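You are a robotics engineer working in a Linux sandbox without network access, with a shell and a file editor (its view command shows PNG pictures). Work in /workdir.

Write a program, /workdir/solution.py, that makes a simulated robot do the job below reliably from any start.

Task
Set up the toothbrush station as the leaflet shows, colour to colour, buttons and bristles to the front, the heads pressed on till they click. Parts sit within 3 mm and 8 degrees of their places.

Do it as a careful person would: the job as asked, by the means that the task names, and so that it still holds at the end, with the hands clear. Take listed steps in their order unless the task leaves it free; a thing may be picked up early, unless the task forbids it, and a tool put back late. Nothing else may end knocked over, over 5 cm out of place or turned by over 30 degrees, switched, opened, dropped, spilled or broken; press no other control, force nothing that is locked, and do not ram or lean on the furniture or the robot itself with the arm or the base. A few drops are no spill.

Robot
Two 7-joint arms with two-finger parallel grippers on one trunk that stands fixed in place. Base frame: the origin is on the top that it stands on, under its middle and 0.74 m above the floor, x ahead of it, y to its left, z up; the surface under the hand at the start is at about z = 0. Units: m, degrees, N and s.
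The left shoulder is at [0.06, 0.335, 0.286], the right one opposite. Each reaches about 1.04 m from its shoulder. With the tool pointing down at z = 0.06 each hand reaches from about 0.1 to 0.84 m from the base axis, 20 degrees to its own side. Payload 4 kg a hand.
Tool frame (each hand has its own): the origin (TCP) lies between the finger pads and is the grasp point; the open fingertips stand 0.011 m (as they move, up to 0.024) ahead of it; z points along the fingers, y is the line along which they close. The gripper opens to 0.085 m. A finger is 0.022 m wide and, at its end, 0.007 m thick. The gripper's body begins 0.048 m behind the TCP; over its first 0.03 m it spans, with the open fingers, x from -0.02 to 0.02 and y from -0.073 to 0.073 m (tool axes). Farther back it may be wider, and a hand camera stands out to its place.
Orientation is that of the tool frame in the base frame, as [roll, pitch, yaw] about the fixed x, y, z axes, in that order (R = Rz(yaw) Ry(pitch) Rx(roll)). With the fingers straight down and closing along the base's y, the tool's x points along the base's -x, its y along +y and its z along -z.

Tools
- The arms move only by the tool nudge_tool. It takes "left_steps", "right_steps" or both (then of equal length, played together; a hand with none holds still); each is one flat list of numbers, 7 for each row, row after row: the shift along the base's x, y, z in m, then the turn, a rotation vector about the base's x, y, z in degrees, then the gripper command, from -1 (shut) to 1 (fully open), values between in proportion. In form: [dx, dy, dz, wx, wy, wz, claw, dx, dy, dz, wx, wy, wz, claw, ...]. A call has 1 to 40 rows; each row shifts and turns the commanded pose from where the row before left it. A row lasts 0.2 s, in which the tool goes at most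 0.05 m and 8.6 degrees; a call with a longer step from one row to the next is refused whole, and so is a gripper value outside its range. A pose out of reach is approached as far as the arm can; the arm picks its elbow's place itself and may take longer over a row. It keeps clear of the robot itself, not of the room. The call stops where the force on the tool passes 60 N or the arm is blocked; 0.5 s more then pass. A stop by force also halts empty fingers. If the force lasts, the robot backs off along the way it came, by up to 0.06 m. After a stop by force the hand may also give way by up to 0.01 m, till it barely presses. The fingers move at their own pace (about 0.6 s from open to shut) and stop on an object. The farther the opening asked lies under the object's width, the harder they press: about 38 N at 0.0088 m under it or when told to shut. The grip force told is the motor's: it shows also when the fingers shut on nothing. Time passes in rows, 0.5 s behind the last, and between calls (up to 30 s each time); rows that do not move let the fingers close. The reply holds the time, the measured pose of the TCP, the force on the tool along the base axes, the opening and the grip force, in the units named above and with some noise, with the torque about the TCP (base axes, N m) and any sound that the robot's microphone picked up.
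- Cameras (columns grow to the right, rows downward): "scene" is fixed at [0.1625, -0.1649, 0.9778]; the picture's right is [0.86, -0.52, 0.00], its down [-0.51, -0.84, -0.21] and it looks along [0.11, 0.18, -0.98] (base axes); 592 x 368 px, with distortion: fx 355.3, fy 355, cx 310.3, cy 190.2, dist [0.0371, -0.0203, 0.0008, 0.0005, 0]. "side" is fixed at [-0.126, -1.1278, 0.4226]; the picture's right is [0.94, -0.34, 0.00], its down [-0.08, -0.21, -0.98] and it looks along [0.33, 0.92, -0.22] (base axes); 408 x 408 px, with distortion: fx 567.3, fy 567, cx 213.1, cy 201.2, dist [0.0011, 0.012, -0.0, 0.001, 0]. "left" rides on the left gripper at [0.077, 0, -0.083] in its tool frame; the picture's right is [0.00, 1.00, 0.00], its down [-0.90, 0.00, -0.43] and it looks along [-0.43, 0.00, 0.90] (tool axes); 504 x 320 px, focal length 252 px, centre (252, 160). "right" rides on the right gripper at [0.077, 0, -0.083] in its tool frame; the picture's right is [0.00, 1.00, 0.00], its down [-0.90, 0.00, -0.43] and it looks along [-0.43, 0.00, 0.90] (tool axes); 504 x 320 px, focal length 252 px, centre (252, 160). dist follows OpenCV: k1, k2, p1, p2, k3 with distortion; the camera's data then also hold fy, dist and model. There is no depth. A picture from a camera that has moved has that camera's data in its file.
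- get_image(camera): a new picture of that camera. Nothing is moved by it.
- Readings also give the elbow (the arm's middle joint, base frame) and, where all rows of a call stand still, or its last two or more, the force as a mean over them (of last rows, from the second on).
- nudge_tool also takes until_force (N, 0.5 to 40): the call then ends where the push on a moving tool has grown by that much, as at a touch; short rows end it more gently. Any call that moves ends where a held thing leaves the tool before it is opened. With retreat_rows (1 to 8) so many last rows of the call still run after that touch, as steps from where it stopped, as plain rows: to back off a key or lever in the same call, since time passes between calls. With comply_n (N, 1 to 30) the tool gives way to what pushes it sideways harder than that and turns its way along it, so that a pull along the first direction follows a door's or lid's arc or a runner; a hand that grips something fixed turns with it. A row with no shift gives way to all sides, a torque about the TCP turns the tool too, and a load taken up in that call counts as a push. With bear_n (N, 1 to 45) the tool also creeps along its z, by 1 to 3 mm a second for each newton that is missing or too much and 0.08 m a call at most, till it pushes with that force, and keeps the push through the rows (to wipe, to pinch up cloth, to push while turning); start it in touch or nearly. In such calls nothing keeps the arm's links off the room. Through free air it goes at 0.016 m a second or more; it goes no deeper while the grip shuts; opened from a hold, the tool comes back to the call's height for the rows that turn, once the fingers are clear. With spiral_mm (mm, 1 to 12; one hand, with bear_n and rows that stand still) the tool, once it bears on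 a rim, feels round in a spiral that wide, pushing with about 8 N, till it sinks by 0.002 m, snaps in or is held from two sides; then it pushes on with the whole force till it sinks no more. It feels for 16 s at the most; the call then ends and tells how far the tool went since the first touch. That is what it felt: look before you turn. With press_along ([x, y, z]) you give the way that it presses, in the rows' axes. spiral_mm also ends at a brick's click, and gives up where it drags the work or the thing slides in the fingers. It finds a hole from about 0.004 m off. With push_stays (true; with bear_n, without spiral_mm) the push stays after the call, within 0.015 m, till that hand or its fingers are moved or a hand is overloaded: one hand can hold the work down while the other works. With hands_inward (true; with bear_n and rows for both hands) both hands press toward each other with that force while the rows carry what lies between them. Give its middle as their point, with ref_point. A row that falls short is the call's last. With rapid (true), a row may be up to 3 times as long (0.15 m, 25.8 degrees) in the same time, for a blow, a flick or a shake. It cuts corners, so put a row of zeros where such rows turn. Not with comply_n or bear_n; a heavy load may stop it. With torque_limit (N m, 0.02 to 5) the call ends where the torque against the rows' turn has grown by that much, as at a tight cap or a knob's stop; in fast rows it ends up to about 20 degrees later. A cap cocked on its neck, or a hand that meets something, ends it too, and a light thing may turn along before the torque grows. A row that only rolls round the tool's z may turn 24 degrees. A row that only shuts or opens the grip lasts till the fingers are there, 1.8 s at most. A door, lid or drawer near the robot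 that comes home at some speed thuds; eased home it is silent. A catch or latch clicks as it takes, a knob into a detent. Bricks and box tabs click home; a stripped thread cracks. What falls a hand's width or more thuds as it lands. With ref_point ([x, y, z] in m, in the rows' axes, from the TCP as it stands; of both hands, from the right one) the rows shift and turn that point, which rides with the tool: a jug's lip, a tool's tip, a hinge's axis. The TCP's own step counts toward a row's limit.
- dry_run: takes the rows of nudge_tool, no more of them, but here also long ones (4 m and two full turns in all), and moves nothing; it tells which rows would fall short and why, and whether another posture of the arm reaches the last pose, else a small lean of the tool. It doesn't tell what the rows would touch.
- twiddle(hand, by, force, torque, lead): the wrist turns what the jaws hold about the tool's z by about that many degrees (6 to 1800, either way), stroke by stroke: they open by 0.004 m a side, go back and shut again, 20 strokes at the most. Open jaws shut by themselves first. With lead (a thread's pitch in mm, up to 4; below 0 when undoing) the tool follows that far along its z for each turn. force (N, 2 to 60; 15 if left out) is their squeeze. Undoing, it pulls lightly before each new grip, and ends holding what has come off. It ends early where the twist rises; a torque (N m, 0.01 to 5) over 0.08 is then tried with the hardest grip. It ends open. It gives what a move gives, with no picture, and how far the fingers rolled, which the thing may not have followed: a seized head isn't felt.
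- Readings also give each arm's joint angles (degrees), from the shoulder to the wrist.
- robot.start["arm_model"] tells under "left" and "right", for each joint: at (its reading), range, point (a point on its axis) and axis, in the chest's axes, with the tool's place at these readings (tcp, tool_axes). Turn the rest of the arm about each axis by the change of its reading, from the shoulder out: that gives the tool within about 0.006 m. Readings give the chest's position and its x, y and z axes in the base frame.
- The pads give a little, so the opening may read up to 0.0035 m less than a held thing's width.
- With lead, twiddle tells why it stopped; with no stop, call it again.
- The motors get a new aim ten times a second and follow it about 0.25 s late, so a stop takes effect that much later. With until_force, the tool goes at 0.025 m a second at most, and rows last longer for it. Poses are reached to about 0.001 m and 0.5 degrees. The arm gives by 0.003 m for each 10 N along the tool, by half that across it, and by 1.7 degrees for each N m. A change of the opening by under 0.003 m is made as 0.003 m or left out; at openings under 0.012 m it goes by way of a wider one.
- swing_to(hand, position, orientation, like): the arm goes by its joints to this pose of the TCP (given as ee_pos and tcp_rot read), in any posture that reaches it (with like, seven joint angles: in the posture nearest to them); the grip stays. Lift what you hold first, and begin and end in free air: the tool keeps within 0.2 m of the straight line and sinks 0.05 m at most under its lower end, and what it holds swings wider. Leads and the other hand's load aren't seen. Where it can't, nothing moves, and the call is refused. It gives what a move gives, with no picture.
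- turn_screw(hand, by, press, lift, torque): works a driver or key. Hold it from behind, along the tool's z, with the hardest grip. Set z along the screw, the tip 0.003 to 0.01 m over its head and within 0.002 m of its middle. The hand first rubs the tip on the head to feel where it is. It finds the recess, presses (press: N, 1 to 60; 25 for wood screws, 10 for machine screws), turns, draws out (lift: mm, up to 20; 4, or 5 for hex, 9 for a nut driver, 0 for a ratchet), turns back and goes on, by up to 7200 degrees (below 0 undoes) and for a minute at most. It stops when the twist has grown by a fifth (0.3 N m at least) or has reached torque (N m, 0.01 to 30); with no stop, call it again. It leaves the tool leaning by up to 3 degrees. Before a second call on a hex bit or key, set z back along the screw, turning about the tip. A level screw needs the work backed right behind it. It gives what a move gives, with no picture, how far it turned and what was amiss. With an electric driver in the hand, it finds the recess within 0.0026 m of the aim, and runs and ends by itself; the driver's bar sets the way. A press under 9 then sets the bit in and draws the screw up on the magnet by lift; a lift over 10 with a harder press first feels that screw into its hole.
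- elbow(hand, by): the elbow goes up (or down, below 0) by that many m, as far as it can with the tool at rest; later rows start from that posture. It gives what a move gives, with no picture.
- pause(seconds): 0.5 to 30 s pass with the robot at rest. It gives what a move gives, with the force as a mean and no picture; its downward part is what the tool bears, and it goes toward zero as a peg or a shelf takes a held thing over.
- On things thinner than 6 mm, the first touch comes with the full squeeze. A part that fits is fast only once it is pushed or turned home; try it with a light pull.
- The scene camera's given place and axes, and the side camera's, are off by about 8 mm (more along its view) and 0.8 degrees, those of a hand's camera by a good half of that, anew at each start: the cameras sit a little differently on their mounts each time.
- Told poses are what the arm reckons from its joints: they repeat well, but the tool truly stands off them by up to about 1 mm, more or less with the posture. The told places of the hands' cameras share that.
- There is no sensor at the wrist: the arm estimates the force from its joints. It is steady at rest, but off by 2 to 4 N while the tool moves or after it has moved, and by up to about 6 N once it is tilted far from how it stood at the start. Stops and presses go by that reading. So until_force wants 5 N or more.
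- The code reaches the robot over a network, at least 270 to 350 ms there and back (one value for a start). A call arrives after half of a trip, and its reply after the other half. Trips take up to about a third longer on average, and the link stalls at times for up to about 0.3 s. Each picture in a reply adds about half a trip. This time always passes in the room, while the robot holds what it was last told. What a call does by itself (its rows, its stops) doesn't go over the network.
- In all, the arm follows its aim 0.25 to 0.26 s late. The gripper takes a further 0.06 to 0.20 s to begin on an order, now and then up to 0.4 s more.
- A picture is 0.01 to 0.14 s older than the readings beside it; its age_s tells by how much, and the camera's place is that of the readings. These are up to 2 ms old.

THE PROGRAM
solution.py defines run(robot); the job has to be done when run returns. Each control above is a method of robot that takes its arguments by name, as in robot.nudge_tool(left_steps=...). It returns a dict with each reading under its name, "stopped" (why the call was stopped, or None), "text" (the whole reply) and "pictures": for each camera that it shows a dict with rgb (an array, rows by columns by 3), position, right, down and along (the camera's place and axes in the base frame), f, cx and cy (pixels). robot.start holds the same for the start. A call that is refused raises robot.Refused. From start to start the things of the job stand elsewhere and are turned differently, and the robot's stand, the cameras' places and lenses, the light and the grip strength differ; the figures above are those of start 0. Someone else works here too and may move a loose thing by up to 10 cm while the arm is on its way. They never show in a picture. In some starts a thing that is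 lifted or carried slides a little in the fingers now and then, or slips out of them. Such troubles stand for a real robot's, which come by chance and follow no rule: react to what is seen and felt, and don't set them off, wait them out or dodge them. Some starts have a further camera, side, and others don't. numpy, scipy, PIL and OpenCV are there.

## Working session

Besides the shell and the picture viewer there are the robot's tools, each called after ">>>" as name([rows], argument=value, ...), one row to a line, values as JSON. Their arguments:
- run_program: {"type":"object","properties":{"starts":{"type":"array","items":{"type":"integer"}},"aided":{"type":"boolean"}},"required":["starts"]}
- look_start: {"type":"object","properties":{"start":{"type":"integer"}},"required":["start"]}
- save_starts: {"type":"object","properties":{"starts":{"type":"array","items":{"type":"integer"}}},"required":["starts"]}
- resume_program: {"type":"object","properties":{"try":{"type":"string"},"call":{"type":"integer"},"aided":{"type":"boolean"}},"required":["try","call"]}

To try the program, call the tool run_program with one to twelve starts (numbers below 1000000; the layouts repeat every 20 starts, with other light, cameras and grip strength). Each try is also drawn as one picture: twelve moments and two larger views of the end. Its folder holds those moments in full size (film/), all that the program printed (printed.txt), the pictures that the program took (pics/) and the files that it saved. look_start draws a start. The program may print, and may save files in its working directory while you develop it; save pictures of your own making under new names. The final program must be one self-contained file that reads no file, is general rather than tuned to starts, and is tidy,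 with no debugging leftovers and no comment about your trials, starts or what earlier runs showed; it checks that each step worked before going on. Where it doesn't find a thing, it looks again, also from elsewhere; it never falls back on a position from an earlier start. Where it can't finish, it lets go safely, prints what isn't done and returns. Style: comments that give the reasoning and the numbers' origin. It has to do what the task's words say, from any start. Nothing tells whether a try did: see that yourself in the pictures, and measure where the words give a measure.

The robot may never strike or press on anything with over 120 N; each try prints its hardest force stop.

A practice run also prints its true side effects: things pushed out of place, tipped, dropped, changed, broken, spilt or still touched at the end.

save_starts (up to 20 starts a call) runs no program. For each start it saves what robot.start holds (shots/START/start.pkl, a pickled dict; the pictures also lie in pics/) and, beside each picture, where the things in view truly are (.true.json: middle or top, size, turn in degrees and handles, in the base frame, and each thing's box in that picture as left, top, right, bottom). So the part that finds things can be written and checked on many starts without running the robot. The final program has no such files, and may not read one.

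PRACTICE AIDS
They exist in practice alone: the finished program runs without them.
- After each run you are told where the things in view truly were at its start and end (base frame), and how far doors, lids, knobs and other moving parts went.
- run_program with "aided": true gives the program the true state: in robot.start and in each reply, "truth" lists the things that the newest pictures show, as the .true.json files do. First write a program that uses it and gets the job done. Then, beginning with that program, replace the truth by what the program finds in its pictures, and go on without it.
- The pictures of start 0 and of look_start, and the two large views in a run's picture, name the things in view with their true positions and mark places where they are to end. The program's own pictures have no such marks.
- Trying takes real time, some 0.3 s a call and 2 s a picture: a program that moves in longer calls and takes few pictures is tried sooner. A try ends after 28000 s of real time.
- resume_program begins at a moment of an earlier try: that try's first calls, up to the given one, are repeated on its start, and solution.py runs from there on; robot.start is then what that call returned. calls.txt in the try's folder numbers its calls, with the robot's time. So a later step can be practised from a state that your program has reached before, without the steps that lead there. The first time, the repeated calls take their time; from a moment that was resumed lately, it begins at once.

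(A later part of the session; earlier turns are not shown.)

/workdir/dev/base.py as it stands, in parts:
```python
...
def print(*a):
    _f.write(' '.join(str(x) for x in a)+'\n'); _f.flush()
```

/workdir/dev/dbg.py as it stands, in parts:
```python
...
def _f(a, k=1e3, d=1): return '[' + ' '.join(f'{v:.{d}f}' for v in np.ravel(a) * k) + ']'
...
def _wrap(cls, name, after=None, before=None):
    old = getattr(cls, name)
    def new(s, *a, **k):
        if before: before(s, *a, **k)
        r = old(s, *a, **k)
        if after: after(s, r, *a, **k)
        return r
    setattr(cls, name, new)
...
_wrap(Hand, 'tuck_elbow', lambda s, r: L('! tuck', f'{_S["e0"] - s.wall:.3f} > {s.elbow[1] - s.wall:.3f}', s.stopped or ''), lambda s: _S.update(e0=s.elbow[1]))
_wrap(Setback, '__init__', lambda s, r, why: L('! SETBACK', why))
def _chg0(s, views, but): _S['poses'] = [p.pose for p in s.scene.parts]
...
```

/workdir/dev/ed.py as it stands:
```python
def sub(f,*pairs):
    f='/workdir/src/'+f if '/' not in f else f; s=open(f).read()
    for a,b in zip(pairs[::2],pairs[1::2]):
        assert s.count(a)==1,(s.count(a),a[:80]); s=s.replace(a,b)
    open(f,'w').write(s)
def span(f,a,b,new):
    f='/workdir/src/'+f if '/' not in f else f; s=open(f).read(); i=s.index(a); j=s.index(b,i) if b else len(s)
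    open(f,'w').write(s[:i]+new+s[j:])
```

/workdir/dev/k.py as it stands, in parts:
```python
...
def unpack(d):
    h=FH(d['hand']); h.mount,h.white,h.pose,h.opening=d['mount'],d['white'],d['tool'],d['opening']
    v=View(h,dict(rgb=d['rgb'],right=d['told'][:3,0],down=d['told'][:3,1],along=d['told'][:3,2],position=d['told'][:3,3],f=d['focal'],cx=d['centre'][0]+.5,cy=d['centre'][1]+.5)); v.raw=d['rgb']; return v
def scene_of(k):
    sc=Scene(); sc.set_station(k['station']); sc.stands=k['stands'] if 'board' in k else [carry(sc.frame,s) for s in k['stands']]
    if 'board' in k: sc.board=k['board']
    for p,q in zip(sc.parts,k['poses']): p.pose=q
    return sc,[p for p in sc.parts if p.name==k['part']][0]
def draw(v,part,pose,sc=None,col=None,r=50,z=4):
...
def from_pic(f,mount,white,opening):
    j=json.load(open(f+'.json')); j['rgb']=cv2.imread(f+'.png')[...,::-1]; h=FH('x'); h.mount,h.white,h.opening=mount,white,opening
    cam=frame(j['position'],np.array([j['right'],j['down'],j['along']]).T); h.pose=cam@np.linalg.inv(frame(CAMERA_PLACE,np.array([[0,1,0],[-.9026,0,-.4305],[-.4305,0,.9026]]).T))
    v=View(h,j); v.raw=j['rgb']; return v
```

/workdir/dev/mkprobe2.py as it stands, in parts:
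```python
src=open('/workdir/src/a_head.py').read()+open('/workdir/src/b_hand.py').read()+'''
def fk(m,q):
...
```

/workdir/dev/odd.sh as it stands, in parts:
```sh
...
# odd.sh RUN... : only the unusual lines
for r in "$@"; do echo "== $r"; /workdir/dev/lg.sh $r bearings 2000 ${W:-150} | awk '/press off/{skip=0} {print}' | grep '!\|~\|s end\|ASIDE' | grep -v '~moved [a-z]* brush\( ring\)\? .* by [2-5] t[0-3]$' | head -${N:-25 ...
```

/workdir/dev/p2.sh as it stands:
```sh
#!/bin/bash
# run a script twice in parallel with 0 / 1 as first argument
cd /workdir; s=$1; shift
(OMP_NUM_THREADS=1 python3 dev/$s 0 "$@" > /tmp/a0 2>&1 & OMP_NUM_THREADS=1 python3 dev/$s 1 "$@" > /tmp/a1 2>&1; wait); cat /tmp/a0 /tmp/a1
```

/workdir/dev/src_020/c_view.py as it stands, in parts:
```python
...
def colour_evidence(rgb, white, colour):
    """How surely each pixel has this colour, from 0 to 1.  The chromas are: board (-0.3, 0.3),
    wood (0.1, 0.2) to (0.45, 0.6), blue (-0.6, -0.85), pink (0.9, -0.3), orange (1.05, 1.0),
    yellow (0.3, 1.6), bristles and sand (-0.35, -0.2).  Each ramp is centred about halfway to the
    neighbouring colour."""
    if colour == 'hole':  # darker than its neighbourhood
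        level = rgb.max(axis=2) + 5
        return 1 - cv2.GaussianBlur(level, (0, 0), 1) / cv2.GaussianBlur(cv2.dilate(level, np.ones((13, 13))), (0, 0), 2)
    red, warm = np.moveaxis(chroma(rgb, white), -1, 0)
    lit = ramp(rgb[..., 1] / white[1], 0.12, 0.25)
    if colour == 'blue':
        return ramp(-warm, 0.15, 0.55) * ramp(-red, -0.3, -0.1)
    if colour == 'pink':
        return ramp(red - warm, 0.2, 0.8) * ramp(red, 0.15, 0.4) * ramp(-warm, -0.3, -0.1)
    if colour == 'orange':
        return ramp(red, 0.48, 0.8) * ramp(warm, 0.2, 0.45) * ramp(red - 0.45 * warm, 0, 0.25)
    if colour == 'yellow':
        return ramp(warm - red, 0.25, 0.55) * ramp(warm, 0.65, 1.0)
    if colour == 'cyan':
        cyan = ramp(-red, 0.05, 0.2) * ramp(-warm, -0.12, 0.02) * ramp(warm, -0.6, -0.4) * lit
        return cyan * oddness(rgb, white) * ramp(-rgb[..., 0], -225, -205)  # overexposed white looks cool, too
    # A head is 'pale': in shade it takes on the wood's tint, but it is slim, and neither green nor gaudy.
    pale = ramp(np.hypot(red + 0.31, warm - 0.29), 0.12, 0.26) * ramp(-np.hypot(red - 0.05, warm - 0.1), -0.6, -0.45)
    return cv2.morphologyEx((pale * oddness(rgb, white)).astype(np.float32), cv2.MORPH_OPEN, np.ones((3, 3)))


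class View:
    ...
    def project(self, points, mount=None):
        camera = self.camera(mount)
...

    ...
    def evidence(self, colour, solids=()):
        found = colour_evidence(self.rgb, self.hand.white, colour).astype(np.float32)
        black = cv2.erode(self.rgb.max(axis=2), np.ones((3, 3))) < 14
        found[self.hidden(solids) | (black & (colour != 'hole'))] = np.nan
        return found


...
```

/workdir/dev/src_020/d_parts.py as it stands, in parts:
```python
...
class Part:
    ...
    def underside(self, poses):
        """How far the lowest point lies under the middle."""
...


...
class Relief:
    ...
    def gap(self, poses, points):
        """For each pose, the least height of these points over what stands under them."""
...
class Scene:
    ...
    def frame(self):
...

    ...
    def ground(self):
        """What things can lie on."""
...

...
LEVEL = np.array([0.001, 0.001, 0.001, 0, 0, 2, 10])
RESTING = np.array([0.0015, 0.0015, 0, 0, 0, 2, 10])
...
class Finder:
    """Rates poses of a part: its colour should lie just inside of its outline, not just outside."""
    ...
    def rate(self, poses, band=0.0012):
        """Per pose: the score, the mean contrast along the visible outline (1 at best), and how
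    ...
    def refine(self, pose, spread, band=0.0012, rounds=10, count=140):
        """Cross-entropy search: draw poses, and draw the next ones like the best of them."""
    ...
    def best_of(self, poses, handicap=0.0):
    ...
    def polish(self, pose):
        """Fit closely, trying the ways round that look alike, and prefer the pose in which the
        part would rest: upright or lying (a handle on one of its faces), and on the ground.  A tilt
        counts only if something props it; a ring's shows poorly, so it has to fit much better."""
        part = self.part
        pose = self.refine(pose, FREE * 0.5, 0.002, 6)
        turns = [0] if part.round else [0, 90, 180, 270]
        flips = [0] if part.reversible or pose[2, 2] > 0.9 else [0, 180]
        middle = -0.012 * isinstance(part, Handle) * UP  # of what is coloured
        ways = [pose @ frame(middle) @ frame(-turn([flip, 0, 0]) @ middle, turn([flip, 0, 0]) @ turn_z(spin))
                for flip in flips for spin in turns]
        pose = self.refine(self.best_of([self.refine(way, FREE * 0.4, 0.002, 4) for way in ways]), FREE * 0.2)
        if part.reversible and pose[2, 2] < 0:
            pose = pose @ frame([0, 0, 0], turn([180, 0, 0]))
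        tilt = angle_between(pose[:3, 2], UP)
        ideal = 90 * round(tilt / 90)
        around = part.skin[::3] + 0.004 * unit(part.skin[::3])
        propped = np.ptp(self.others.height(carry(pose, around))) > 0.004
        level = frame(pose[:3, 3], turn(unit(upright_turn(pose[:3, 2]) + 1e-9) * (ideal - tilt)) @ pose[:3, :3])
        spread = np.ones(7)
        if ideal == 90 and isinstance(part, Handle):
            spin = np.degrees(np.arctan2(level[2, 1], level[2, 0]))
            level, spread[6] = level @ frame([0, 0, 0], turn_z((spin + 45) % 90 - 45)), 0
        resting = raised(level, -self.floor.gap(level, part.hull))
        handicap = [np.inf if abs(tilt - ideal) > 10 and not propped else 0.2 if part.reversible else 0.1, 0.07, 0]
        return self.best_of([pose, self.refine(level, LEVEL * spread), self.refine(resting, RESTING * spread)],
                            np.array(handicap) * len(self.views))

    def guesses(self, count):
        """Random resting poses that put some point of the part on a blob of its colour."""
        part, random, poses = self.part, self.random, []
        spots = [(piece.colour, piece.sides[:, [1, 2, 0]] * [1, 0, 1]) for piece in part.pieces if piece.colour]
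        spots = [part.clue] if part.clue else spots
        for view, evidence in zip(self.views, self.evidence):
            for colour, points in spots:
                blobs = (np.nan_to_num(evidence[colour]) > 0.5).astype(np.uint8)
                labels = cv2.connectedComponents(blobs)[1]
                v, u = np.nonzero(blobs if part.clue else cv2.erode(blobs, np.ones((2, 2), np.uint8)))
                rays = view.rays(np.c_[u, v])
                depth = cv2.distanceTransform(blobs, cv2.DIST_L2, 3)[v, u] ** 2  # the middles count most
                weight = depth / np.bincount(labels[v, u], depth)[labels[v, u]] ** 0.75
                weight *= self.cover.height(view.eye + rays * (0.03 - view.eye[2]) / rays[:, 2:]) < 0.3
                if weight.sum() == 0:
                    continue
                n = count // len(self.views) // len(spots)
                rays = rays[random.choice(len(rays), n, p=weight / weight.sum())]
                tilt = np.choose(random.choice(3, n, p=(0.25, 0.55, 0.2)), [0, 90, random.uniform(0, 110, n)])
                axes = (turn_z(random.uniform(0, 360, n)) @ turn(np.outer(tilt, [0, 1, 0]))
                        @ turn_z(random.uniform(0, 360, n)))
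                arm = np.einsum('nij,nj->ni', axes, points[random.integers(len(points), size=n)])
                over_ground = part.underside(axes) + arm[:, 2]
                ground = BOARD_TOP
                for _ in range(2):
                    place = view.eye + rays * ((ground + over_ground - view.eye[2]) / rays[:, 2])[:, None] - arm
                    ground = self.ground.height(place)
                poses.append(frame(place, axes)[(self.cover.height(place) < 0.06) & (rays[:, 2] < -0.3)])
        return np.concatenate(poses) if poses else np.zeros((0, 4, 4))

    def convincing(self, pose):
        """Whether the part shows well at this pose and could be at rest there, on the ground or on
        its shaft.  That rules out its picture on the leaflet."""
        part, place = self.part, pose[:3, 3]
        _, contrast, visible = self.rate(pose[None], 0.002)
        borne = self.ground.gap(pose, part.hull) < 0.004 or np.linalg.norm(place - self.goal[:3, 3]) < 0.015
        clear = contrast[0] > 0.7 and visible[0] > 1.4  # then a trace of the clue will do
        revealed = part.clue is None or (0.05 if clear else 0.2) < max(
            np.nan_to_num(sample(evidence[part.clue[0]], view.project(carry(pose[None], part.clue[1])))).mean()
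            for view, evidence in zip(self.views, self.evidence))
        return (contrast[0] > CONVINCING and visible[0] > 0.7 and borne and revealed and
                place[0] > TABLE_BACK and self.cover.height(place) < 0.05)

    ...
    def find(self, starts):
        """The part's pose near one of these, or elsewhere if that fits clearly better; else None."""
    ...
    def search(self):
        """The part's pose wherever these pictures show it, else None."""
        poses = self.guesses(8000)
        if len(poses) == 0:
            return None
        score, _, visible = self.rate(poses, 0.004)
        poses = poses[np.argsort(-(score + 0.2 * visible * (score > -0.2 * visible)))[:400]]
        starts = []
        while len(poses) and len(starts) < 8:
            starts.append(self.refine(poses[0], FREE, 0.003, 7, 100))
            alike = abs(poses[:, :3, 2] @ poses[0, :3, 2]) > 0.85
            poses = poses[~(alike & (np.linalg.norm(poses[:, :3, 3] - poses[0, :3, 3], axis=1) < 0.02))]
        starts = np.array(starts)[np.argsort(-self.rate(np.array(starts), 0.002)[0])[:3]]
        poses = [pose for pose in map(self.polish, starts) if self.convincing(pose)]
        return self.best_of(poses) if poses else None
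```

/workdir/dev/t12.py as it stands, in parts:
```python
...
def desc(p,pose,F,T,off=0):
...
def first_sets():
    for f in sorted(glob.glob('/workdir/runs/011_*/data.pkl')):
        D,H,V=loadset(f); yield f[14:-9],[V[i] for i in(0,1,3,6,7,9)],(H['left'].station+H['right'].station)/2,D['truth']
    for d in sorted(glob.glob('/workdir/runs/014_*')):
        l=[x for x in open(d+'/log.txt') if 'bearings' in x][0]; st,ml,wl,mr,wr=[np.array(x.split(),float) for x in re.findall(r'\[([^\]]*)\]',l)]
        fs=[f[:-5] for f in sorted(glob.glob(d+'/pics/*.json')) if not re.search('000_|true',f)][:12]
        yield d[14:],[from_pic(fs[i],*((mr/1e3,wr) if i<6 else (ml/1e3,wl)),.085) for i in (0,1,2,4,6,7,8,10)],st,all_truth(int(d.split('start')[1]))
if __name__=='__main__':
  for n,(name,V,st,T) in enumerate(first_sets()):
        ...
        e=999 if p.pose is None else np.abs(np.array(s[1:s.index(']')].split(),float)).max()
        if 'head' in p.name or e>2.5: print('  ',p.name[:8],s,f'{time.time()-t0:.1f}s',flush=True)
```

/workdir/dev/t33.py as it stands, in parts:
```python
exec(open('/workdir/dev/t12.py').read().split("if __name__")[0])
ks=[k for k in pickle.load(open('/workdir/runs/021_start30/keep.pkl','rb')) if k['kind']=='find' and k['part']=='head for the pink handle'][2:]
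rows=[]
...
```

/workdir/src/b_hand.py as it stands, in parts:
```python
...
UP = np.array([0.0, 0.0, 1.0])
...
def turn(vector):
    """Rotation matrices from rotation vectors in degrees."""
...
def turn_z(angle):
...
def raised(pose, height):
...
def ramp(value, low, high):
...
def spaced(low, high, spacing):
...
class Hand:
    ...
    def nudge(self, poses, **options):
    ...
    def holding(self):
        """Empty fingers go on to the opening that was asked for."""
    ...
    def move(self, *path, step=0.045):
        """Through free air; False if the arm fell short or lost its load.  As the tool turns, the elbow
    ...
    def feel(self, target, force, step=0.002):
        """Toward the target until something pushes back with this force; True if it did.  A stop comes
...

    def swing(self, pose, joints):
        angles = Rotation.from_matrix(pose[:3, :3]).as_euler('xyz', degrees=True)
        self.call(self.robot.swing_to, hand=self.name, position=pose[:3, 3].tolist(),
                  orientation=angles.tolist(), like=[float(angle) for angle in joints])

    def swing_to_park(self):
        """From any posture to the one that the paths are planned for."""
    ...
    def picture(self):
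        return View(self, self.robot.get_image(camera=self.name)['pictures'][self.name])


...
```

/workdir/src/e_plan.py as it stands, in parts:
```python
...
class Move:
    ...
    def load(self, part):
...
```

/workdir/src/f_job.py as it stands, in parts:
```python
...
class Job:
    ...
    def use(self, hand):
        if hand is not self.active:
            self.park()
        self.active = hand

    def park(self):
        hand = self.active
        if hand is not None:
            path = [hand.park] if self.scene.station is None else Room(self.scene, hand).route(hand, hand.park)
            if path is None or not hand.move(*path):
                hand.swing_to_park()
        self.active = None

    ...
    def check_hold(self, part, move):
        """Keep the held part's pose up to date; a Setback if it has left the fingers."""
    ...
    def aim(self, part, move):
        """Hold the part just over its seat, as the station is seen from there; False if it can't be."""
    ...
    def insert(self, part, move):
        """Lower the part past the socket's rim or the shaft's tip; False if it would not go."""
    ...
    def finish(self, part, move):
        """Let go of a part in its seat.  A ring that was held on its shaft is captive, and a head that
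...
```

```bash
cd /workdir && grep -h 'press off' runs/0{16,19,21}_*/log.txt | sed -E 's/^[0-9]+\|[0-9]+s //' | awk '{printf "%s  ", $0; if (NR%3==0) print ""}' | sed 's/press off//g'; echo; grep -n -B1 -A1 'FAILED\|spiral' runs/0{16,17,19,21}_*/log.txt | cut -c1-220 | head -20; for r in runs/0{16,19,21}_*; do python3 - $r <<'E'
import sys,re
L=[l for l in open(sys.argv[1]+'/log.txt')]
out=[]
for i,l in enumerate(L):
    if ' insert' in l:
        j=max(k for k in range(i) if ' load ' in L[k]); f=max(k for k in range(i) if ' find ' in L[k])
        n=int(l.split('|')[0])-int(L[j].split('|')[0]); t=int(l.split('|')[1].split('s')[0])-int(L[j].split('|')[1].split('s')[0])
        nm=L[f].split('find ')[1]; nm='H' if 'HEAD' in nm else 'r' if 'ring' in nm else 't' if 'timer' in nm else 'h'
        out.append(f'{nm}{t}'+('!' if 'FAILED' in l else ''))
print(sys.argv[1][5:],' '.join(out))
E
done
```

```text
 [2.6 -4.2 -3.3] F [-0 -0 1]   [3.1 2.6 -2.4] F [0 1 1]   [3.0 2.2 0.0] F [-1 0 1]  
 [3.0 2.8 -3.1] F [-2 2 -1]   [3.3 1.8 -2.4] F [0 2 -1]   [3.5 2.0 -1.0] F [-2 1 -0]  
 [3.0 -2.4 -0.3] F [-1 0 3]   [3.3 2.1 -0.6] F [-1 -1 0]   [2.5 2.3 0.7] F [1 -2 0]  
 [4.8 1.3 -3.5] F [0 -0 1]   [2.8 1.3 -5.7] F [1 0 2]   [3.5 2.1 -4.8] F [0 -0 0]  
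 [4.9 2.4 -0.7] F [-2 -1 2]   [4.1 2.2 -0.6] F [1 -2 0]   [3.9 2.3 -0.3] F [-1 -2 1]  
 [2.5 -3.3 -0.6] F [0 0 2]   [3.3 2.5 -0.8] F [-1 -1 3]   [3.5 3.8 0.0] F [-1 -2 2]  
 [3.1 2.3 0.2] F [-1 -1 2]   [4.7 4.4 0.1] F [-2 -1 -0]   [3.1 2.5 0.2] F [-1 -2 3]  
 [4.7 1.5 -2.8] F [1 1 0]   [4.3 2.9 -2.5] F [2 -0 3]   [3.4 2.2 -3.6] F [1 -0 2]  
 [3.4 3.3 -0.6] F [-1 -1 2]   [1.6 3.2 -0.4] F [-1 -2 39]   [2.8 2.3 -0.2] F [-1 -2 1]  
 [3.2 2.8 -0.1] F [-1 -2 2]   [2.6 2.8 -0.4] F [-1 -1 -0]   [2.1 2.2 -0.2] F [-1 -0 0]  
 [2.9 2.6 -0.3] F [-0 -2 0]   [2.2 1.1 -0.3] F [0 -1 -0]   [4.5 1.2 -0.3] F [-1 0 1]  
 [4.5 2.4 -0.5] F [-1 -1 1]   [2.3 2.3 -0.4] F [-1 -1 1]   [4.3 2.1 -1.3] F [-1 1 -0]  
 [3.8 1.7 -1.6] F [1 -1 0]   [3.0 2.8 -2.2] F [0 -1 1]  
runs/021_start66/log.txt-40-156|417s load [301 -105 188] t0 err[-0.5 -0.1 -0.1] true t1 y115.0 S [301.4 -119.8] 0.1
runs/021_start66/log.txt:41:159|439s ! insert FAILED off [2.6 7.0 24.0] F [-2 -1 7]
runs/021_start66/log.txt-42-171|464s station [301.4 -119.8] 0.1
016_start3 h5 h6 h5 r7 r6 r7 H5 H5 H4 t6
016_start8 h6 h6 h5 r6 r7 r7 H4 H4 H5 t9
019_start42 h10 h5 h5 r7 r7 r7 H5 H5 H5 t6
019_start46 h6 h6 h5 r6 r7 r7 H4 H5 H5
019_start47 h6 h6 h6 r7 r7 r7 H5 H4 H5 t6
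019_start50 
019_start51 h5 h6 h5 r6 r6 r7 H5 H4 H4 t5
019_start59 h6 h5 h6 r6 r6 r6 H4 H23 H5 t6
021_start25 h5 h5 h6 r6 r7 r7 H5 H5 H5 t6
021_start30 h5 h5 h6 r6 r6 r6 H5 H4 t5
021_start37 h6 h7 h5 r7 r7 r7 H4 H5 H5 t6
021_start38 h5 h5 h6 r6 r7 r7 H5 H5 H5 t5
021_start39 h5 h5 h5 r6 r7 r6 H5 H4 H5 t6
021_start66 h5 h6 h6 r6 r22! r7 r6 H5 H5 H5 t6grep: runs/017_*/log.txt: No such file or directory
```

```bash
cd /workdir && python3 - <<'E'
exec(open('dev/ed.py').read())
sub('d_parts.py',
'''    def guesses(self, count):
        """Random resting poses that put some point of the part on a blob of its colour."""
        part, random, poses = self.part, self.random, []
        spots = [(piece.colour, piece.sides[:, [1, 2, 0]] * [1, 0, 1]) for piece in part.pieces if piece.colour]
        spots = [part.clue] if part.clue else spots
''','''    def guesses(self, spots, count):
        """Random resting poses that put one of these spots (colour, points) on a blob of its colour."""
        part, random, poses = self.part, self.random, []
''',
"np.nonzero(blobs if part.clue else cv2.erode(","np.nonzero(blobs if colour == 'cyan' else cv2.erode(",
"""        clear = contrast[0] > 0.7 and visible[0] > 1.4  # then a trace of the clue will do
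        revealed = part.clue is None or (0.05 if clear else 0.2) < max(
""","""        clear = contrast[0] > 0.7 and visible[0] > 1.3  # then a trace of the clue will do, unless the part lies on it
        revealed = part.clue is None or (clear and pose[2, 0] > 0.5) or (0.05 if clear else 0.2) < max(
""",
'''        """The part's pose wherever these pictures show it, else None."""
        poses = self.guesses(8000)
        if len(poses) == 0:
''','''        """The part's pose wherever these pictures show it, else None."""
        pose = self.search_from([self.part.clue]) if self.part.clue else None
        spots = [(piece.colour, piece.sides[:, [1, 2, 0]] * [1, 0, 1]) for piece in self.part.pieces if piece.colour]
        return self.search_from(spots) if pose is None else pose

    def search_from(self, spots):
        poses = self.guesses(spots, 8000)
        if len(poses) == 0:
''')
E
cat > dev/t34.py <<'E'
exec(open('/workdir/dev/t12.py').read().split("if __name__")[0])
d='/workdir/runs/021_start30'
ks=[k for k in pickle.load(open(d+'/keep.pkl','rb')) if k['kind']=='find' and k['part']=='head for the pink handle']
l=[x for x in open(d+'/log.txt') if 'bearings' in x][0]; st,ml,wl,mr,wr=[np.array(x.split(),float) for x in re.findall(r'\[([^\]]*)\]',l)]
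k=ks[2]; sc,p=scene_of(k); p.pose=None
if sys.argv[1]=='0':
    for k in ks[1:]:
        sc,p=scene_of(k); V=[unpack(v) for v in k['views']]; F=Finder(sc,p,V); q=F.find(k['starts']); print('close',desc(p,q,F,k['truth']),'' if q is None else q[:3,0].round(2),flush=True)
else:
    fs=[f[:-5] for f in sorted(glob.glob(d+'/pics/*.json')) if not re.search('000_|true',f)]
    calls=[int(l.split()[0]) for l in open(d+'/calls.txt') if 'get_image' in l]
    fs=[f for f,c in zip(fs,calls) if 226<c<341]; print(len(fs))
    for a in range(0,len(fs)-1,2):
        V=[from_pic(f,*((mr/1e3,wr) if 'right' in f else (ml/1e3,wl)),.085) for f in fs[a:a+2]]
        t0=time.time(); F=Finder(sc,p,V); q=F.search(); u=[v.project(np.array([[.313,-.067,.017]]))[0].round() for v in V]
        print(a,u,desc(p,q,F,k['truth']),'' if q is None else q[:3,0].round(2),f'{time.time()-t0:.1f}s',flush=True)
E
dev/p2.sh t34.py
```

```text
close NONE 
close NONE 
close [-0.7  1.1  1.5] t82/84 y-13/20 c0.98 v1.7 b0.00/0.00 [ 0.16 -0.04  0.99]
close [-0.8  1.3  1.3] t82/84 y-36/20 c1.00 v1.6 b0.00/0.00 [ 0.19 -0.14  0.97]
close [-0.7  0.8  1.9] t82/84 y-2/20 c0.98 v1.6 b0.00/0.01 [ 0.15 -0.01  0.99]
close [-0.6  0.9  1.4] t83/84 y5/20 c0.98 v1.6 b0.00/0.00 [0.13 0.01 0.99]
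close [ 0.7 -0.7  2.3] t90/84 y113/20 c0.82 v1.4 b0.07/0.07 [-0.21  0.5   0.84]
close NONE 
close [-1.6  1.6  1.3] t84/84 y-52/20 c0.98 v1.6 b0.00/0.00 [ 0.21 -0.27  0.94]
close NONE 
close [-0.6  1.5  0.4] t83/84 y-20/20 c0.91 v1.7 b0.00/0.00 [ 0.14 -0.05  0.99]
close NONE 
34
0 [array([287., 163.]), array([246., 128.])] [-1.6  1.5  2. ] t90/84 y-70/20 c0.81 v1.7 b0.00/0.00 [ 0.18 -0.48  0.86] 2.4s
2 [array([256., 129.]), array([287., 149.])] [0.4 0.3 2.2] t90/84 y111/20 c0.87 v1.7 b0.00/0.00 [-0.13  0.34  0.93] 2.5s
4 [array([220., 210.]), array([332., 142.])] NONE  2.5s
6 [array([203.,  22.]), array([342., 195.])] NONE  2.2s
8 [array([210.,  87.]), array([290., 219.])] NONE  2.5s
10 [array([159., 216.]), array([301.,  16.])] NONE  2.6s
12 [array([119.,  75.]), array([379.,  45.])] [ 0.   1.3 -0.1] t83/84 y-60/20 c0.88 v1.7 b0.00/0.00 [ 0.34 -0.59  0.73] 1.4s
14 [array([422., 180.]), array([243., -82.])] NONE  2.7s
16 [array([ 79., 209.]), array([395., 191.])] NONE  2.4s
18 [array([173., 279.]), array([  71., -107.])] NONE  2.4s
20 [array([489., 206.]), array([ 107., -281.])] NONE  2.3s
22 [array([-20., -90.]), array([457., 147.])] NONE  2.3s
24 [array([-62., -25.]), array([177., 292.])] NONE  2.4s
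26 [array([726., -24.]), array([379., 291.])] NONE  2.4s
28 [array([262., 378.]), array([ 1885., -1484.])] NONE  1.3s
30 [array([ 661., -847.]), array([253., 364.])] NONE  2.4s
32 [array([293., 382.]), array([1190.,  -25.])] NONE  1.7s
```

```bash
cd /workdir && python3 - <<'E'
exec(open('dev/ed.py').read())
sub('d_parts.py',
"""        if ideal == 90 and isinstance(part, Handle):
            spin = np.degrees(np.arctan2(level[2, 1], level[2, 0]))
            level, spread[6] = level @ frame([0, 0, 0], turn_z((spin + 45) % 90 - 45)), 0
""","""        if ideal == 90 and not part.round:  # on one of its faces, and tipped until both ends bear
            spin = np.degrees(np.arctan2(level[2, 1], level[2, 0]))
            tips = turn(np.outer(spaced(-10, 10, 1), np.cross(UP, level[:3, 2])))
            tipped = frame(level[:3, 3], tips @ level[:3, :3] @ turn_z((spin + 45) % 90 - 45))
            level, spread[6] = tipped[part.underside(tipped).argmin()], 0
""",
"upright or lying (a handle on one of its faces), and on the ground.  A tilt\n        counts only if","upright or lying, and on the ground.  A tilt\n        counts only if")
sub('c_view.py',"(black & (colour != 'hole'))","(black & (colour not in ('hole', 'pale')))")
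E
dev/p2.sh t34.py | cut -c1-150 | grep -v NONE; grep -c . /tmp/a0; grep -c NONE /tmp/a0
```

```text
close [-0.4  1.9 -0.3] t83/84 y-157/20 c0.79 v1.6 b0.00/0.00 [-0.11 -0.05  0.99]
close [1.  1.8 1.3] t92/84 y110/20 c0.77 v2.0 b0.00/0.00 [-0.19  0.53  0.82]
close [-0.6  1.2 -0.3] t83/84 y20/20 c0.86 v2.0 b0.00/0.00 [0.11 0.04 0.99]
close [-0.7  1.  -0.3] t83/84 y20/20 c0.86 v2.0 b0.00/0.00 [0.11 0.04 0.99]
close [-1.1  0.9 -0.3] t83/84 y20/20 c0.89 v2.0 b0.00/0.01 [0.11 0.04 0.99]
close [-1.1  1.  -0.3] t83/84 y20/20 c0.88 v2.0 b0.00/0.00 [0.11 0.04 0.99]
close [-1.5  1.  -0.3] t83/84 y20/20 c0.86 v2.0 b0.00/0.01 [0.11 0.04 0.99]
close [-0.4  3.1  0.9] t91/84 y-74/20 c0.82 v2.0 b0.00/0.00 [ 0.22 -0.76  0.62]
34
0 [array([287., 163.]), array([246., 128.])] [0.5 1.9 2.2] t92/84 y-71/20 c0.88 v2.0 b0.00/0.00 [ 0.22 -0.63  0.75] 2.4s
2 [array([256., 129.]), array([287., 149.])] [0.1 1.7 2.1] t92/84 y-73/20 c0.85 v2.0 b0.00/0.00 [ 0.24 -0.8   0.54] 2.4s
12 [array([119.,  75.]), array([379.,  45.])] [0.6 1.9 0.6] t91/84 y-73/20 c0.86 v2.0 b0.00/0.00 [ 0.22 -0.71  0.67] 1.3s
16 [array([ 79., 209.]), array([395., 191.])] [-0.7  0.6 -0.3] t83/84 y17/20 c0.85 v1.5 b0.00/0.16 [0.12 0.04 0.99] 1.5s
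12
4
```

```bash
cd /workdir && timeout 575 dev/p2.sh t29.py find '021_start[236][5-9]' | grep -v 'timer.*c0.[789]' | tail -30
```

```text
start25 6 pink ring [-0.3 -0.8  2. ] t0/180 c1.00 v2.0
start66 1 pink handle [ 2.1 -0.6  0. ] t0/0 y-1/1 c0.98 v1.1
of 44
of 29
```

```bash
cd /workdir && python3 - <<'E'
exec(open('dev/ed.py').read())
span('d_parts.py',"        if ideal == 90 and not part.round:","    def guesses(",'''        if ideal == 90 and not part.round:  # on one of its faces, and tipped until both ends bear
            spin, spread[6] = np.degrees(np.arctan2(level[2, 1], level[2, 0])), 0
            tips = frame(level[:3, 3], turn(np.outer(spaced(-10, 10, 1), np.cross(UP, level[:3, 2]))) @ level[:3, :3])
            faces = [tips @ frame([0, 0, 0], turn_z(spin + face)) for face in turns]
            level = self.best_of([self.refine(self.grounded(face[part.underside(face).argmin()]), RESTING * spread, 0.002, 4)
                                  for face in faces])
        handicap = [np.inf if not propped and (ideal > 0 or tilt > 10) else 0.2 if part.reversible else 0.1, 0.07, 0]
        return self.best_of([pose, self.refine(level, LEVEL * spread), self.refine(self.grounded(level), RESTING * spread)],
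                            np.array(handicap) * len(self.views))

    def grounded(self, pose):
        return raised(pose, -self.floor.gap(pose, self.part.hull))

''')
E
dev/p2.sh t34.py | cut -c1-150 | grep -v NONE; grep -c . /tmp/a0; grep -n NONE /tmp/a0
```

```text
close [-0.6  1.2 -0.3] t83/84 y20/20 c0.86 v2.0 b0.00/0.00 [0.11 0.04 0.99]
close [-0.7  1.  -0.3] t83/84 y20/20 c0.86 v2.0 b0.00/0.00 [0.11 0.04 0.99]
close [-1.1  0.9 -0.3] t83/84 y20/20 c0.89 v2.0 b0.00/0.01 [0.11 0.04 0.99]
close [-1.1  1.  -0.3] t83/84 y20/20 c0.88 v2.0 b0.00/0.00 [0.11 0.04 0.99]
close [-1.5  1.  -0.3] t83/84 y20/20 c0.86 v2.0 b0.00/0.01 [0.11 0.04 0.99]
close [-0.4  1.5 -0.3] t83/84 y19/20 c0.80 v2.0 b0.00/0.00 [0.12 0.04 0.99]
34
2 [array([256., 129.]), array([287., 149.])] [ 0.   1.6 -0.3] t83/84 y-163/20 c0.76 v2.0 b0.00/0.00 [-0.12 -0.04  0.99] 2.9s
4 [array([220., 210.]), array([332., 142.])] [-1.   0.5 -0.3] t83/84 y18/20 c0.80 v2.0 b0.00/0.00 [0.12 0.04 0.99] 2.7s
16 [array([ 79., 209.]), array([395., 191.])] [-0.7  0.6 -0.3] t83/84 y17/20 c0.85 v1.5 b0.00/0.16 [0.12 0.04 0.99] 1.5s
12
1:close NONE 
2:close NONE 
7:close NONE 
8:close NONE 
10:close NONE 
12:close NONE 
```

```bash
cd /workdir && cat > dev/t35.py <<'E'
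exec(open('/workdir/dev/t34.py').read().split("if sys.argv[1]")[0])
ax=turn_z(20)@turn([0,-83,0]); true=frame([.313,-.067,.017]+ax[:,0]*.0035,ax); true=Finder(sc,p,[]).grounded(true)
fs=[f[:-5] for f in sorted(glob.glob(d+'/pics/*.json')) if not re.search('000_|true',f)]
calls=[int(l.split()[0]) for l in open(d+'/calls.txt') if 'get_image' in l]
fs=[f for f,c in zip(fs,calls) if 226<c<341]
sets=[[unpack(v) for v in ks[i+1]['views']] for i in (1,7,9,11)]+[[from_pic(f,*((mr/1e3,wr) if 'right' in f else (ml/1e3,wl)),.085) for f in fs[a:a+2]] for a in (0,2,6,8)]
cells=[]
for V in sets:
    F=Finder(sc,p,V); q=F.refine(true,RESTING*[1,1,1,1,1,1,0]); r=F.polish(true)
    print(len(V),desc(p,q,F,k['truth']),F.rate(q[None])[0].round(2),'| polish',desc(p,r,F,k['truth']),F.rate(r[None])[0].round(2))
    V=(V*2)[:2]; cells.append(np.hstack([draw(v,p,q,col=c,r=42,z=2) for v in V for c in (None,'pale')]))
cv2.imwrite('/workdir/dev/m.png',np.vstack([np.hstack(cells[i:i+2]) for i in range(0,8,2)]))
E
OMP_NUM_THREADS=1 python3 dev/t35.py
```

```text
2 [-2.8  2.2 -0.3] t83/84 y21/20 c0.61 v2.0 b0.00/0.00 [0.31] | polish [-0.5  0.2 -1.4] t92/84 y116/20 c0.63 v2.0 b0.00/0.00 [0.29]
2 [ 0.1  2.  -0.3] t83/84 y17/20 c0.67 v2.0 b0.00/0.00 [0.29] | polish [-1.5  4.2 -1.4] t92/84 y-77/20 c0.66 v2.0 b0.00/0.00 [0.36]
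2 [-0.5  2.6 -0.3] t83/84 y22/20 c0.65 v2.0 b0.00/0.00 [0.28] | polish [ 2.1  0.8 -1.4] t92/84 y117/20 c0.63 v2.0 b0.00/0.00 [0.25]
2 [-0.4  2.  -0.3] t83/84 y22/20 c0.66 v2.0 b0.00/0.00 [0.27] | polish [1.1 0.9 2.5] t92/84 y115/20 c0.75 v2.0 b0.01/0.00 [0.42]
2 [-0.2  0.7 -0.3] t83/84 y20/20 c0.78 v2.0 b0.00/0.00 [0.78] | polish [-0.3  0.8 -0.3] t83/84 y20/20 c0.78 v2.0 b0.00/0.00 [0.78]
2 [-1.8  0.9 -0.3] t83/84 y18/20 c0.78 v2.0 b0.00/0.00 [0.77] | polish [-0.1  1.5 -0.3] t83/84 y-163/20 c0.76 v2.0 b0.00/0.00 [0.72]
2 [-1.3  0.7 -0.3] t83/84 y20/20 c0.84 v1.4 b0.00/0.00 [0.56] | polish [-1.3  0.7 -0.3] t83/84 y20/20 c0.84 v1.4 b0.00/0.00 [0.56]
2 [-1.  -0.4 -0.3] t83/84 y21/20 c0.71 v2.0 b0.00/0.07 [0.58] | polish [ 1.7  2.4 -1.4] t92/84 y-76/20 c0.76 v2.0 b0.00/0.00 [0.73]
```

View /workdir/dev/m.png

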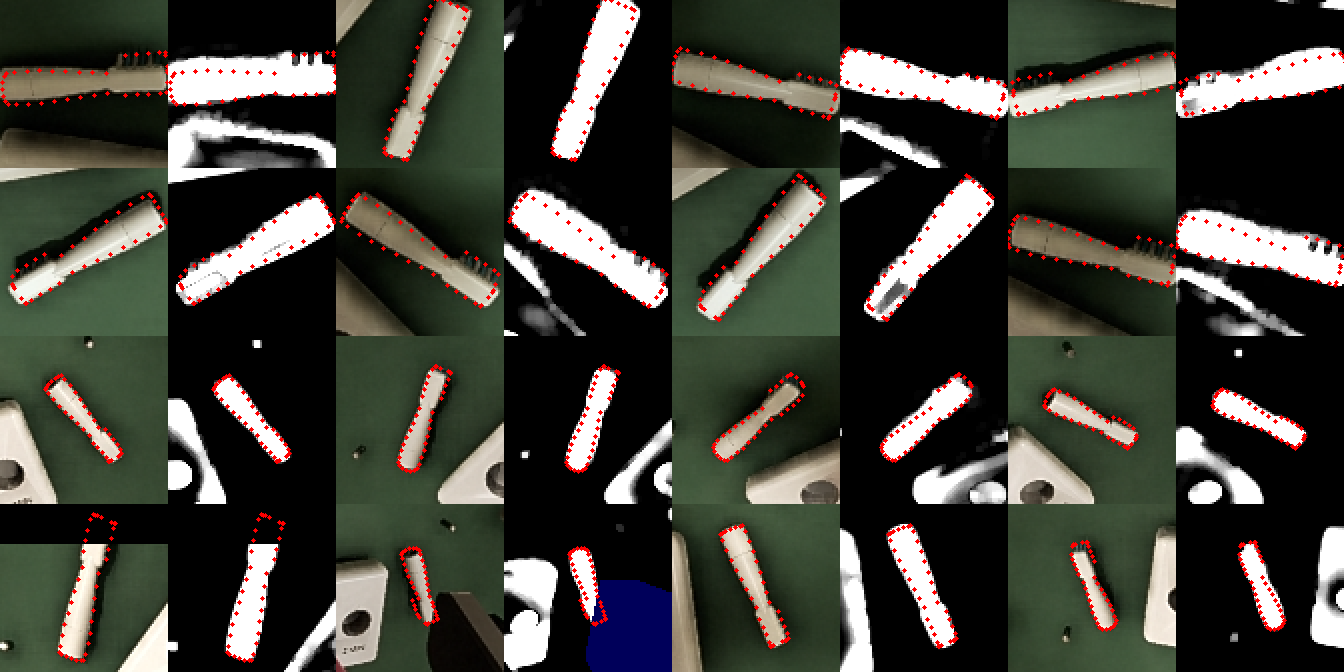

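```bash
cd /workdir && python3 - <<'E'
exec(open('dev/ed.py').read())
sub('c_view.py',"""    return cv2.morphologyEx((pale * oddness""","""    pale *= ramp(rgb[..., 1], 12, 28)  # its black shadow has no colour either
    return cv2.morphologyEx((pale * oddness""")
E
OMP_NUM_THREADS=1 python3 dev/t35.py; dev/p2.sh t34.py | cut -c1-150 | grep -v NONE; grep -n NONE /tmp/a0
```

```text
2 [-1.2  1.2 -0.3] t83/84 y20/20 c0.90 v2.0 b0.00/0.00 [0.77] | polish [-1.2  1.2 -0.3] t83/84 y20/20 c0.90 v2.0 b0.00/0.00 [0.77]
2 [-0.7  1.8 -0.3] t83/84 y20/20 c0.83 v2.0 b0.00/0.00 [0.69] | polish [-0.6  1.9 -0.3] t83/84 y20/20 c0.83 v2.0 b0.00/0.00 [0.69]
2 [-1.   1.1 -0.3] t83/84 y20/20 c0.87 v2.0 b0.00/0.00 [0.75] | polish [-1.   1.2 -0.3] t83/84 y20/20 c0.87 v2.0 b0.00/0.00 [0.75]
2 [-1.   1.  -0.3] t83/84 y20/20 c0.87 v2.0 b0.00/0.00 [0.78] | polish [-1.   1.  -0.3] t83/84 y20/20 c0.87 v2.0 b0.00/0.00 [0.79]
2 [-0.4  0.6 -0.3] t83/84 y20/20 c0.84 v2.0 b0.00/0.00 [0.91] | polish [-0.4  0.6 -0.3] t83/84 y20/20 c0.84 v2.0 b0.00/0.00 [0.91]
2 [-1.9  0.6 -0.3] t83/84 y19/20 c0.80 v2.0 b0.01/0.00 [0.8] | polish [-1.9  0.6 -0.3] t83/84 y19/20 c0.80 v2.0 b0.01/0.00 [0.8]
2 [-1.4 -0.1 -0.3] t83/84 y21/20 c0.84 v1.4 b0.00/0.00 [0.62] | polish [-1.4 -0.1 -0.3] t83/84 y21/20 c0.84 v1.4 b0.00/0.00 [0.62]
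2 [-0.5  0.6 -0.3] t83/84 y20/20 c0.77 v2.0 b0.00/0.03 [0.72] | polish [ 0.9 -0.3  2.3] t92/84 y115/20 c0.81 v2.0 b0.00/0.00 [0.82]
close [-1.9  0.3 -0.3] t83/84 y21/20 c0.93 v1.5 b0.00/0.00 [0.11 0.04 0.99]
close [-1.1  1.2 -0.3] t83/84 y20/20 c0.90 v2.0 b0.00/0.00 [0.11 0.04 0.99]
close [-1.3  1.  -0.3] t83/84 y20/20 c0.96 v2.0 b0.00/0.00 [0.11 0.04 0.99]
close [-0.8  1.  -0.3] t83/84 y20/20 c0.95 v2.0 b0.00/0.00 [0.11 0.04 0.99]
close [-1.2  0.8 -0.3] t83/84 y20/20 c0.96 v2.0 b0.00/0.01 [0.11 0.04 0.99]
close [-1.2  1.  -0.3] t83/84 y20/20 c0.96 v2.0 b0.00/0.00 [0.11 0.04 0.99]
close [-1.  -0.3 -0.3] t83/84 y21/20 c0.76 v2.0 b0.00/0.00 [0.11 0.04 0.99]
close [-0.7  1.9 -0.3] t83/84 y20/20 c0.83 v2.0 b0.00/0.00 [0.11 0.04 0.99]
close [-1.5  0.9 -0.3] t83/84 y20/20 c0.94 v2.0 b0.00/0.01 [0.11 0.04 0.99]
close [-1.   1.1 -0.3] t83/84 y20/20 c0.87 v2.0 b0.00/0.00 [0.11 0.04 0.99]
close [-0.9  1.4 -0.3] t83/84 y20/20 c0.89 v2.0 b0.00/0.00 [0.11 0.04 0.99]
close [-1.   1.  -0.3] t83/84 y20/20 c0.87 v2.0 b0.00/0.00 [0.11 0.04 0.99]
34
0 [array([287., 163.]), array([246., 128.])] [-0.4  0.6 -0.3] t83/84 y20/20 c0.84 v2.0 b0.00/0.00 [0.11 0.04 0.99] 3.0s
2 [array([256., 129.]), array([287., 149.])] [-1.9  0.6 -0.3] t83/84 y19/20 c0.80 v2.0 b0.01/0.00 [0.12 0.04 0.99] 3.3s
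4 [array([220., 210.]), array([332., 142.])] [-0.2 -0.2  3.5] t83/84 y18/20 c0.86 v2.0 b0.00/0.00 [0.12 0.04 0.99] 4.0s
6 [array([203.,  22.]), array([342., 195.])] [-1.4 -0.1 -0.3] t83/84 y21/20 c0.84 v1.4 b0.00/0.00 [0.11 0.04 0.99] 3.4s
8 [array([210.,  87.]), array([290., 219.])] [-0.5  0.6 -0.3] t83/84 y20/20 c0.77 v2.0 b0.00/0.03 [0.11 0.04 0.99] 1.7s
12 [array([119.,  75.]), array([379.,  45.])] [ 1.2  0.7 -0.3] t83/84 y-161/20 c0.75 v2.0 b0.00/0.00 [-0.12 -0.04  0.99] 1.7s
16 [array([ 79., 209.]), array([395., 191.])] [-1.   0.6 -0.3] t83/84 y17/20 c0.87 v1.5 b0.00/0.18 [0.12 0.04 0.99] 1.7s
```

```bash
cd /workdir && grep -n "def insert" -A 32 src/f_job.py | head -50; grep -n "def travel" -A 5 src/f_job.py
```

```text
294:    def insert(self, part, move):
295-        """Lower the part past the socket's rim or the shaft's tip; False if it would not go."""
296-        hand = move.hand
297-        rim = (part.entry + max(move.stop, part.proud)) / 2  # a touch higher than this is on the rim
298-        for spiral in (5, 10):
299-            if not self.aim(part, move):
300-                return False
301-            place = move.rest @ move.grip
302-            touched = hand.feel(raised(place, -0.009), 7)
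303-            self.check_hold(part, move)
304-            if not touched:  # there is nothing under it
305-                return False
306-            if hand.pose[2, 3] - place[2, 3] > rim:
307-                hand.nudge([hand.pose] * 2, bear_n=10, spiral_mm=spiral, press_along=[0, 0, -1])
308-                self.check_hold(part, move)
309-            if hand.pose[2, 3] - place[2, 3] < rim:
310-                return True
311-        return False
312-
313-    def press(self, part, move):
314-        """Press a head till it clicks.  That takes up to 45 N, under which the arm gives by 14 mm."""
315-        hand = move.hand
316-        if not hand.clicked:
317-            hand.feel(raised(move.rest @ move.grip, -0.025), 38)
318-        if not hand.clicked and hand.holding():
319-            hand.nudge([hand.pose] * 10, bear_n=45, press_along=[0, 0, -1])
320-        part.pressed = True
321-
322-    def finish(self, part, move):
323-        """Let go of a part in its seat.  A ring that was held on its shaft is captive, and a head that
324-        clicked is home.  The rest get a look."""
325-        if isinstance(part, Head):
326-            self.press(part, move)
34:    def travel(self, hand, target, without=()):
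35-        self.use(hand)
36-        path = Room(self.scene, hand, without).route(hand, target)
37-        return path is not None and hand.move(*path)
38-
39-    def back_off(self, part):
```

```bash
cd /workdir && python3 - <<'E'
exec(open('dev/ed.py').read())
span('f_job.py',"    def insert(self","    def finish(",'''    def insert(self, part, move):
        """Lower the part past the socket's rim or the shaft's tip; False if it would not go.  A spiral
        drags a handle along in its socket, so a shaft is first felt for by dabs round the aim.  Its hole
        has about 1 mm of play."""
        if not self.aim(part, move):
            return False
        hand, aimed = move.hand, move.rest
        rim = (aimed @ move.grip)[2, 3] + (part.entry + max(move.stop, part.proud)) / 2  # a higher touch is on the rim
        dabs = [] if part.socketed else 0.0017 * turn_z(np.arange(0, 360, 60))[:, 0]
        for shift in [np.zeros(3), *dabs]:
            move.rest = frame(shift) @ aimed
            if shift.any():
                hand.move(raised(hand.pose, 0.004), raised(move.rest @ move.grip, part.entry + 0.004))
            touched = hand.feel(raised(move.rest @ move.grip, -0.009), 7)
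            self.check_hold(part, move)
            if not touched or hand.pose[2, 3] < rim:
                return touched
        hand.nudge([hand.pose] * 2, bear_n=10, spiral_mm=8, press_along=[0, 0, -1])
        self.check_hold(part, move)
        return hand.pose[2, 3] < rim

    def press(self, part, move):
        """Press a head till it clicks.  That takes up to 45 N, under which the arm gives by up to 30 mm."""
        hand, under = move.hand, raised(move.rest @ move.grip, -0.035)
        if not hand.clicked and not hand.feel(under, 38):  # without a stop the push would stay on
            hand.nudge([frame(hand.pose[:3, 3] - under[:3, 3]) @ hand.pose])
        if not hand.clicked and hand.holding():
            hand.nudge([hand.pose] * 10, bear_n=45, press_along=[0, 0, -1])
        part.pressed = True

''')
sub('f_job.py',
"        if hand is not self.active:\n            self.park()","        if hand is not self.active or (hand.load is None and hand.wound_up()):\n            self.park()",
"if path is None or not hand.move(*path):\n                hand.swing_to_park()","if path is None or not hand.move(*path) or hand.wound_up():\n                hand.swing_to_park()")
sub('b_hand.py',"    def swing(self, pose, joints):",'''    def wound_up(self):
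        """While the upper arm is about upright, joints 1 and 3 may turn against each other toward their
        ends.  At the park it is upright, so that there they can be turned back without a wide swing."""
        return abs(self.joints[[0, 2]]).max() > 125

    def swing(self, pose, joints):''')
sub('/workdir/dev/dbg.py',"_wrap(Setback,","_wrap(Hand, 'swing_to_park', None, lambda s: _S['n'] > 6 and L('! unwind', s.name, _f(s.joints, 1, 0)))\n_wrap(Setback,")
E
dev/mk.sh "dict(keep=1,limit=2200)"; (timeout 560 dev/p2.sh t29.py ph '021_start[236][5-9]' '019_start4*'| tail -30)
```

```text
start42 3 sand timer [ 157. -123.   39.] [31.2  8.2 26.8] t153/90 c0.55 v1.0
start37 3 sand timer [172. -67.  34.] [49.4  1.2 21.7] t133/90 c0.71 v1.2
start39 0 head for the pink handle [537. 243.  37.] [125.9 430.8  -5.2] t30/0 y-97/0 c0.54 v1.4 b0.26/0.00
of 61
start46 12 sand timer [ 173. -301.   35.] [ 40.6 -29.2  23.4] t126/90 c0.62 v1.7
start66 3 sand timer [ 185. -263.   37.] [52.6  9.3 25. ] t50/90 c0.82 v1.0
start66 15 sand timer [ 280. -192.   67.] [147.9  79.7  54.8] t46/90 c0.57 v2.0
of 61
```

```bash
cd /workdir && (timeout 570 dev/p2.sh t29.py first '021_*' '019_start4*' '019_start5[19]' | tail -40)
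```

```text
start42 orange handle [ 0.6 -2.8 -0. ] t0/0 y1/0 c0.70 v1.7
start42 head for the blue handle [-0.6 -2.6 -0. ] t0/0 y-4/0 c0.63 v2.8 b0.45/0.49/0.00/0.00/0.00/0.24/0.00/0.00
start42 sand timer [-1.5 -0.4 -0. ] t90/90 c0.74 v5.0
start47 orange ring [-0.3 -3.5 -0.7] t90/51 c0.62 v3.0
start47 sand timer [-1.6  0.5 -0.1] t90/90 c0.79 v6.0
start59 sand timer [ 0.3 -0.2 -0. ] t0/0 c0.59 v5.7
start30 sand timer [-1.2 -0.1 -0.3] t90/90 c0.80 v3.0
start38 sand timer [ 0.7 -0.5 -0. ] t0/0 c0.66 v6.3
start66 sand timer [-0.7 -0.7 -0.2] t90/90 c0.72 v5.5
of 60
start46 blue ring [ 0.9 -3.2  4.2] t90/0 c0.76 v2.6
start46 sand timer [-1.5 -1.9 -0. ] t90/90 c0.68 v5.1
start51 sand timer [-1.3  0.  -0. ] t90/90 c0.80 v5.2
start25 sand timer [-1.1 -0.4 -0. ] t0/0 c0.59 v2.2
start37 sand timer [-0.2 -1.  -0.1] t90/90 c0.75 v5.4
start39 sand timer [-1.  -0.4 -0. ] t0/0 c0.60 v5.5
of 50
```

>>> resume_program(try="021_start30", call=226, aided=true)

```text
start 30: the program ran to its end; ended at 2201 s after 658 calls; force stops 0; side effects: none; picture: runs/022_start30/film.png
truly, at the start (base frame, m): blue brush handle middle [0.37, 0.24, 0.084], turned -90.0 degrees; blue brush ring middle [0.156, 0.217, 0.005], turned 86.0 degrees; orange brush handle middle [0.37, 0.37, 0.084], turned -90.0 degrees; orange brush ring middle [0.162, 0.291, 0.009], turned -87.0 degrees; pink brush handle middle [0.37, 0.305, 0.084], turned -90.0 degrees; pink brush ring middle [0.157, 0.39, 0.005], turned -62.0 degrees; sand timer middle [0.244, -0.301, 0.012], turned 1.0 degrees; sonic brush head middle [0.362, -0.085, 0.044], turned -90.0 degrees; sonic brush head middle [0.362, -0.145, 0.044], turned -90.0 degrees; sonic brush head middle [0.362, -0.205, 0.044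], turned -90.0 degrees; toothbrush leaflet middle [0.579, -0.021, 0.133], turned -89.0 degrees; toothbrush station middle [0.3, 0.08, 0.021], turned -90.0 degrees; green work board middle [0.31, 0.08, 0.012], turned -90.0 degrees
truly, at the end (base frame, m): blue brush handle middle [0.3, 0.148, 0.092], turned -90.0 degrees; blue brush ring middle [0.3, 0.148, 0.148], turned 95.0 degrees; orange brush handle middle [0.3, 0.096, 0.092], turned -91.0 degrees; orange brush ring middle [0.3, 0.097, 0.148], turned 52.0 degrees; pink brush handle middle [0.3, 0.044, 0.092], turned -89.0 degrees; pink brush ring middle [0.3, 0.045, 0.147], turned -76.0 degrees; sand timer middle [0.244, -0.301, 0.012], turned 1.0 degrees; sonic brush head middle [0.298, 0.044, 0.187], turned -90.0 degrees; sonic brush head middle [0.362, -0.145, 0.044], turned -90.0 degrees; sonic brush head middle [0.362, -0.205, 0.044], turned -90.0 degrees; toothbrush leaflet middle [0.579, -0.021, 0.133], turned -89.0 degrees; green work board middle [0.31, 0.08, 0.012], turned -90.0 degrees; toothbrush station middle [0.3, 0.08, 0.021], turned -90.0 degrees
pink ring: it was not to be seen
orange ring: it was not to be seen
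blue ring: it was not to be seen
head for the pink handle: it slipped out of the fingers
head for the orange handle: it was not to be seen
head for the orange handle: the fingers closed on nothing
CRASH
```

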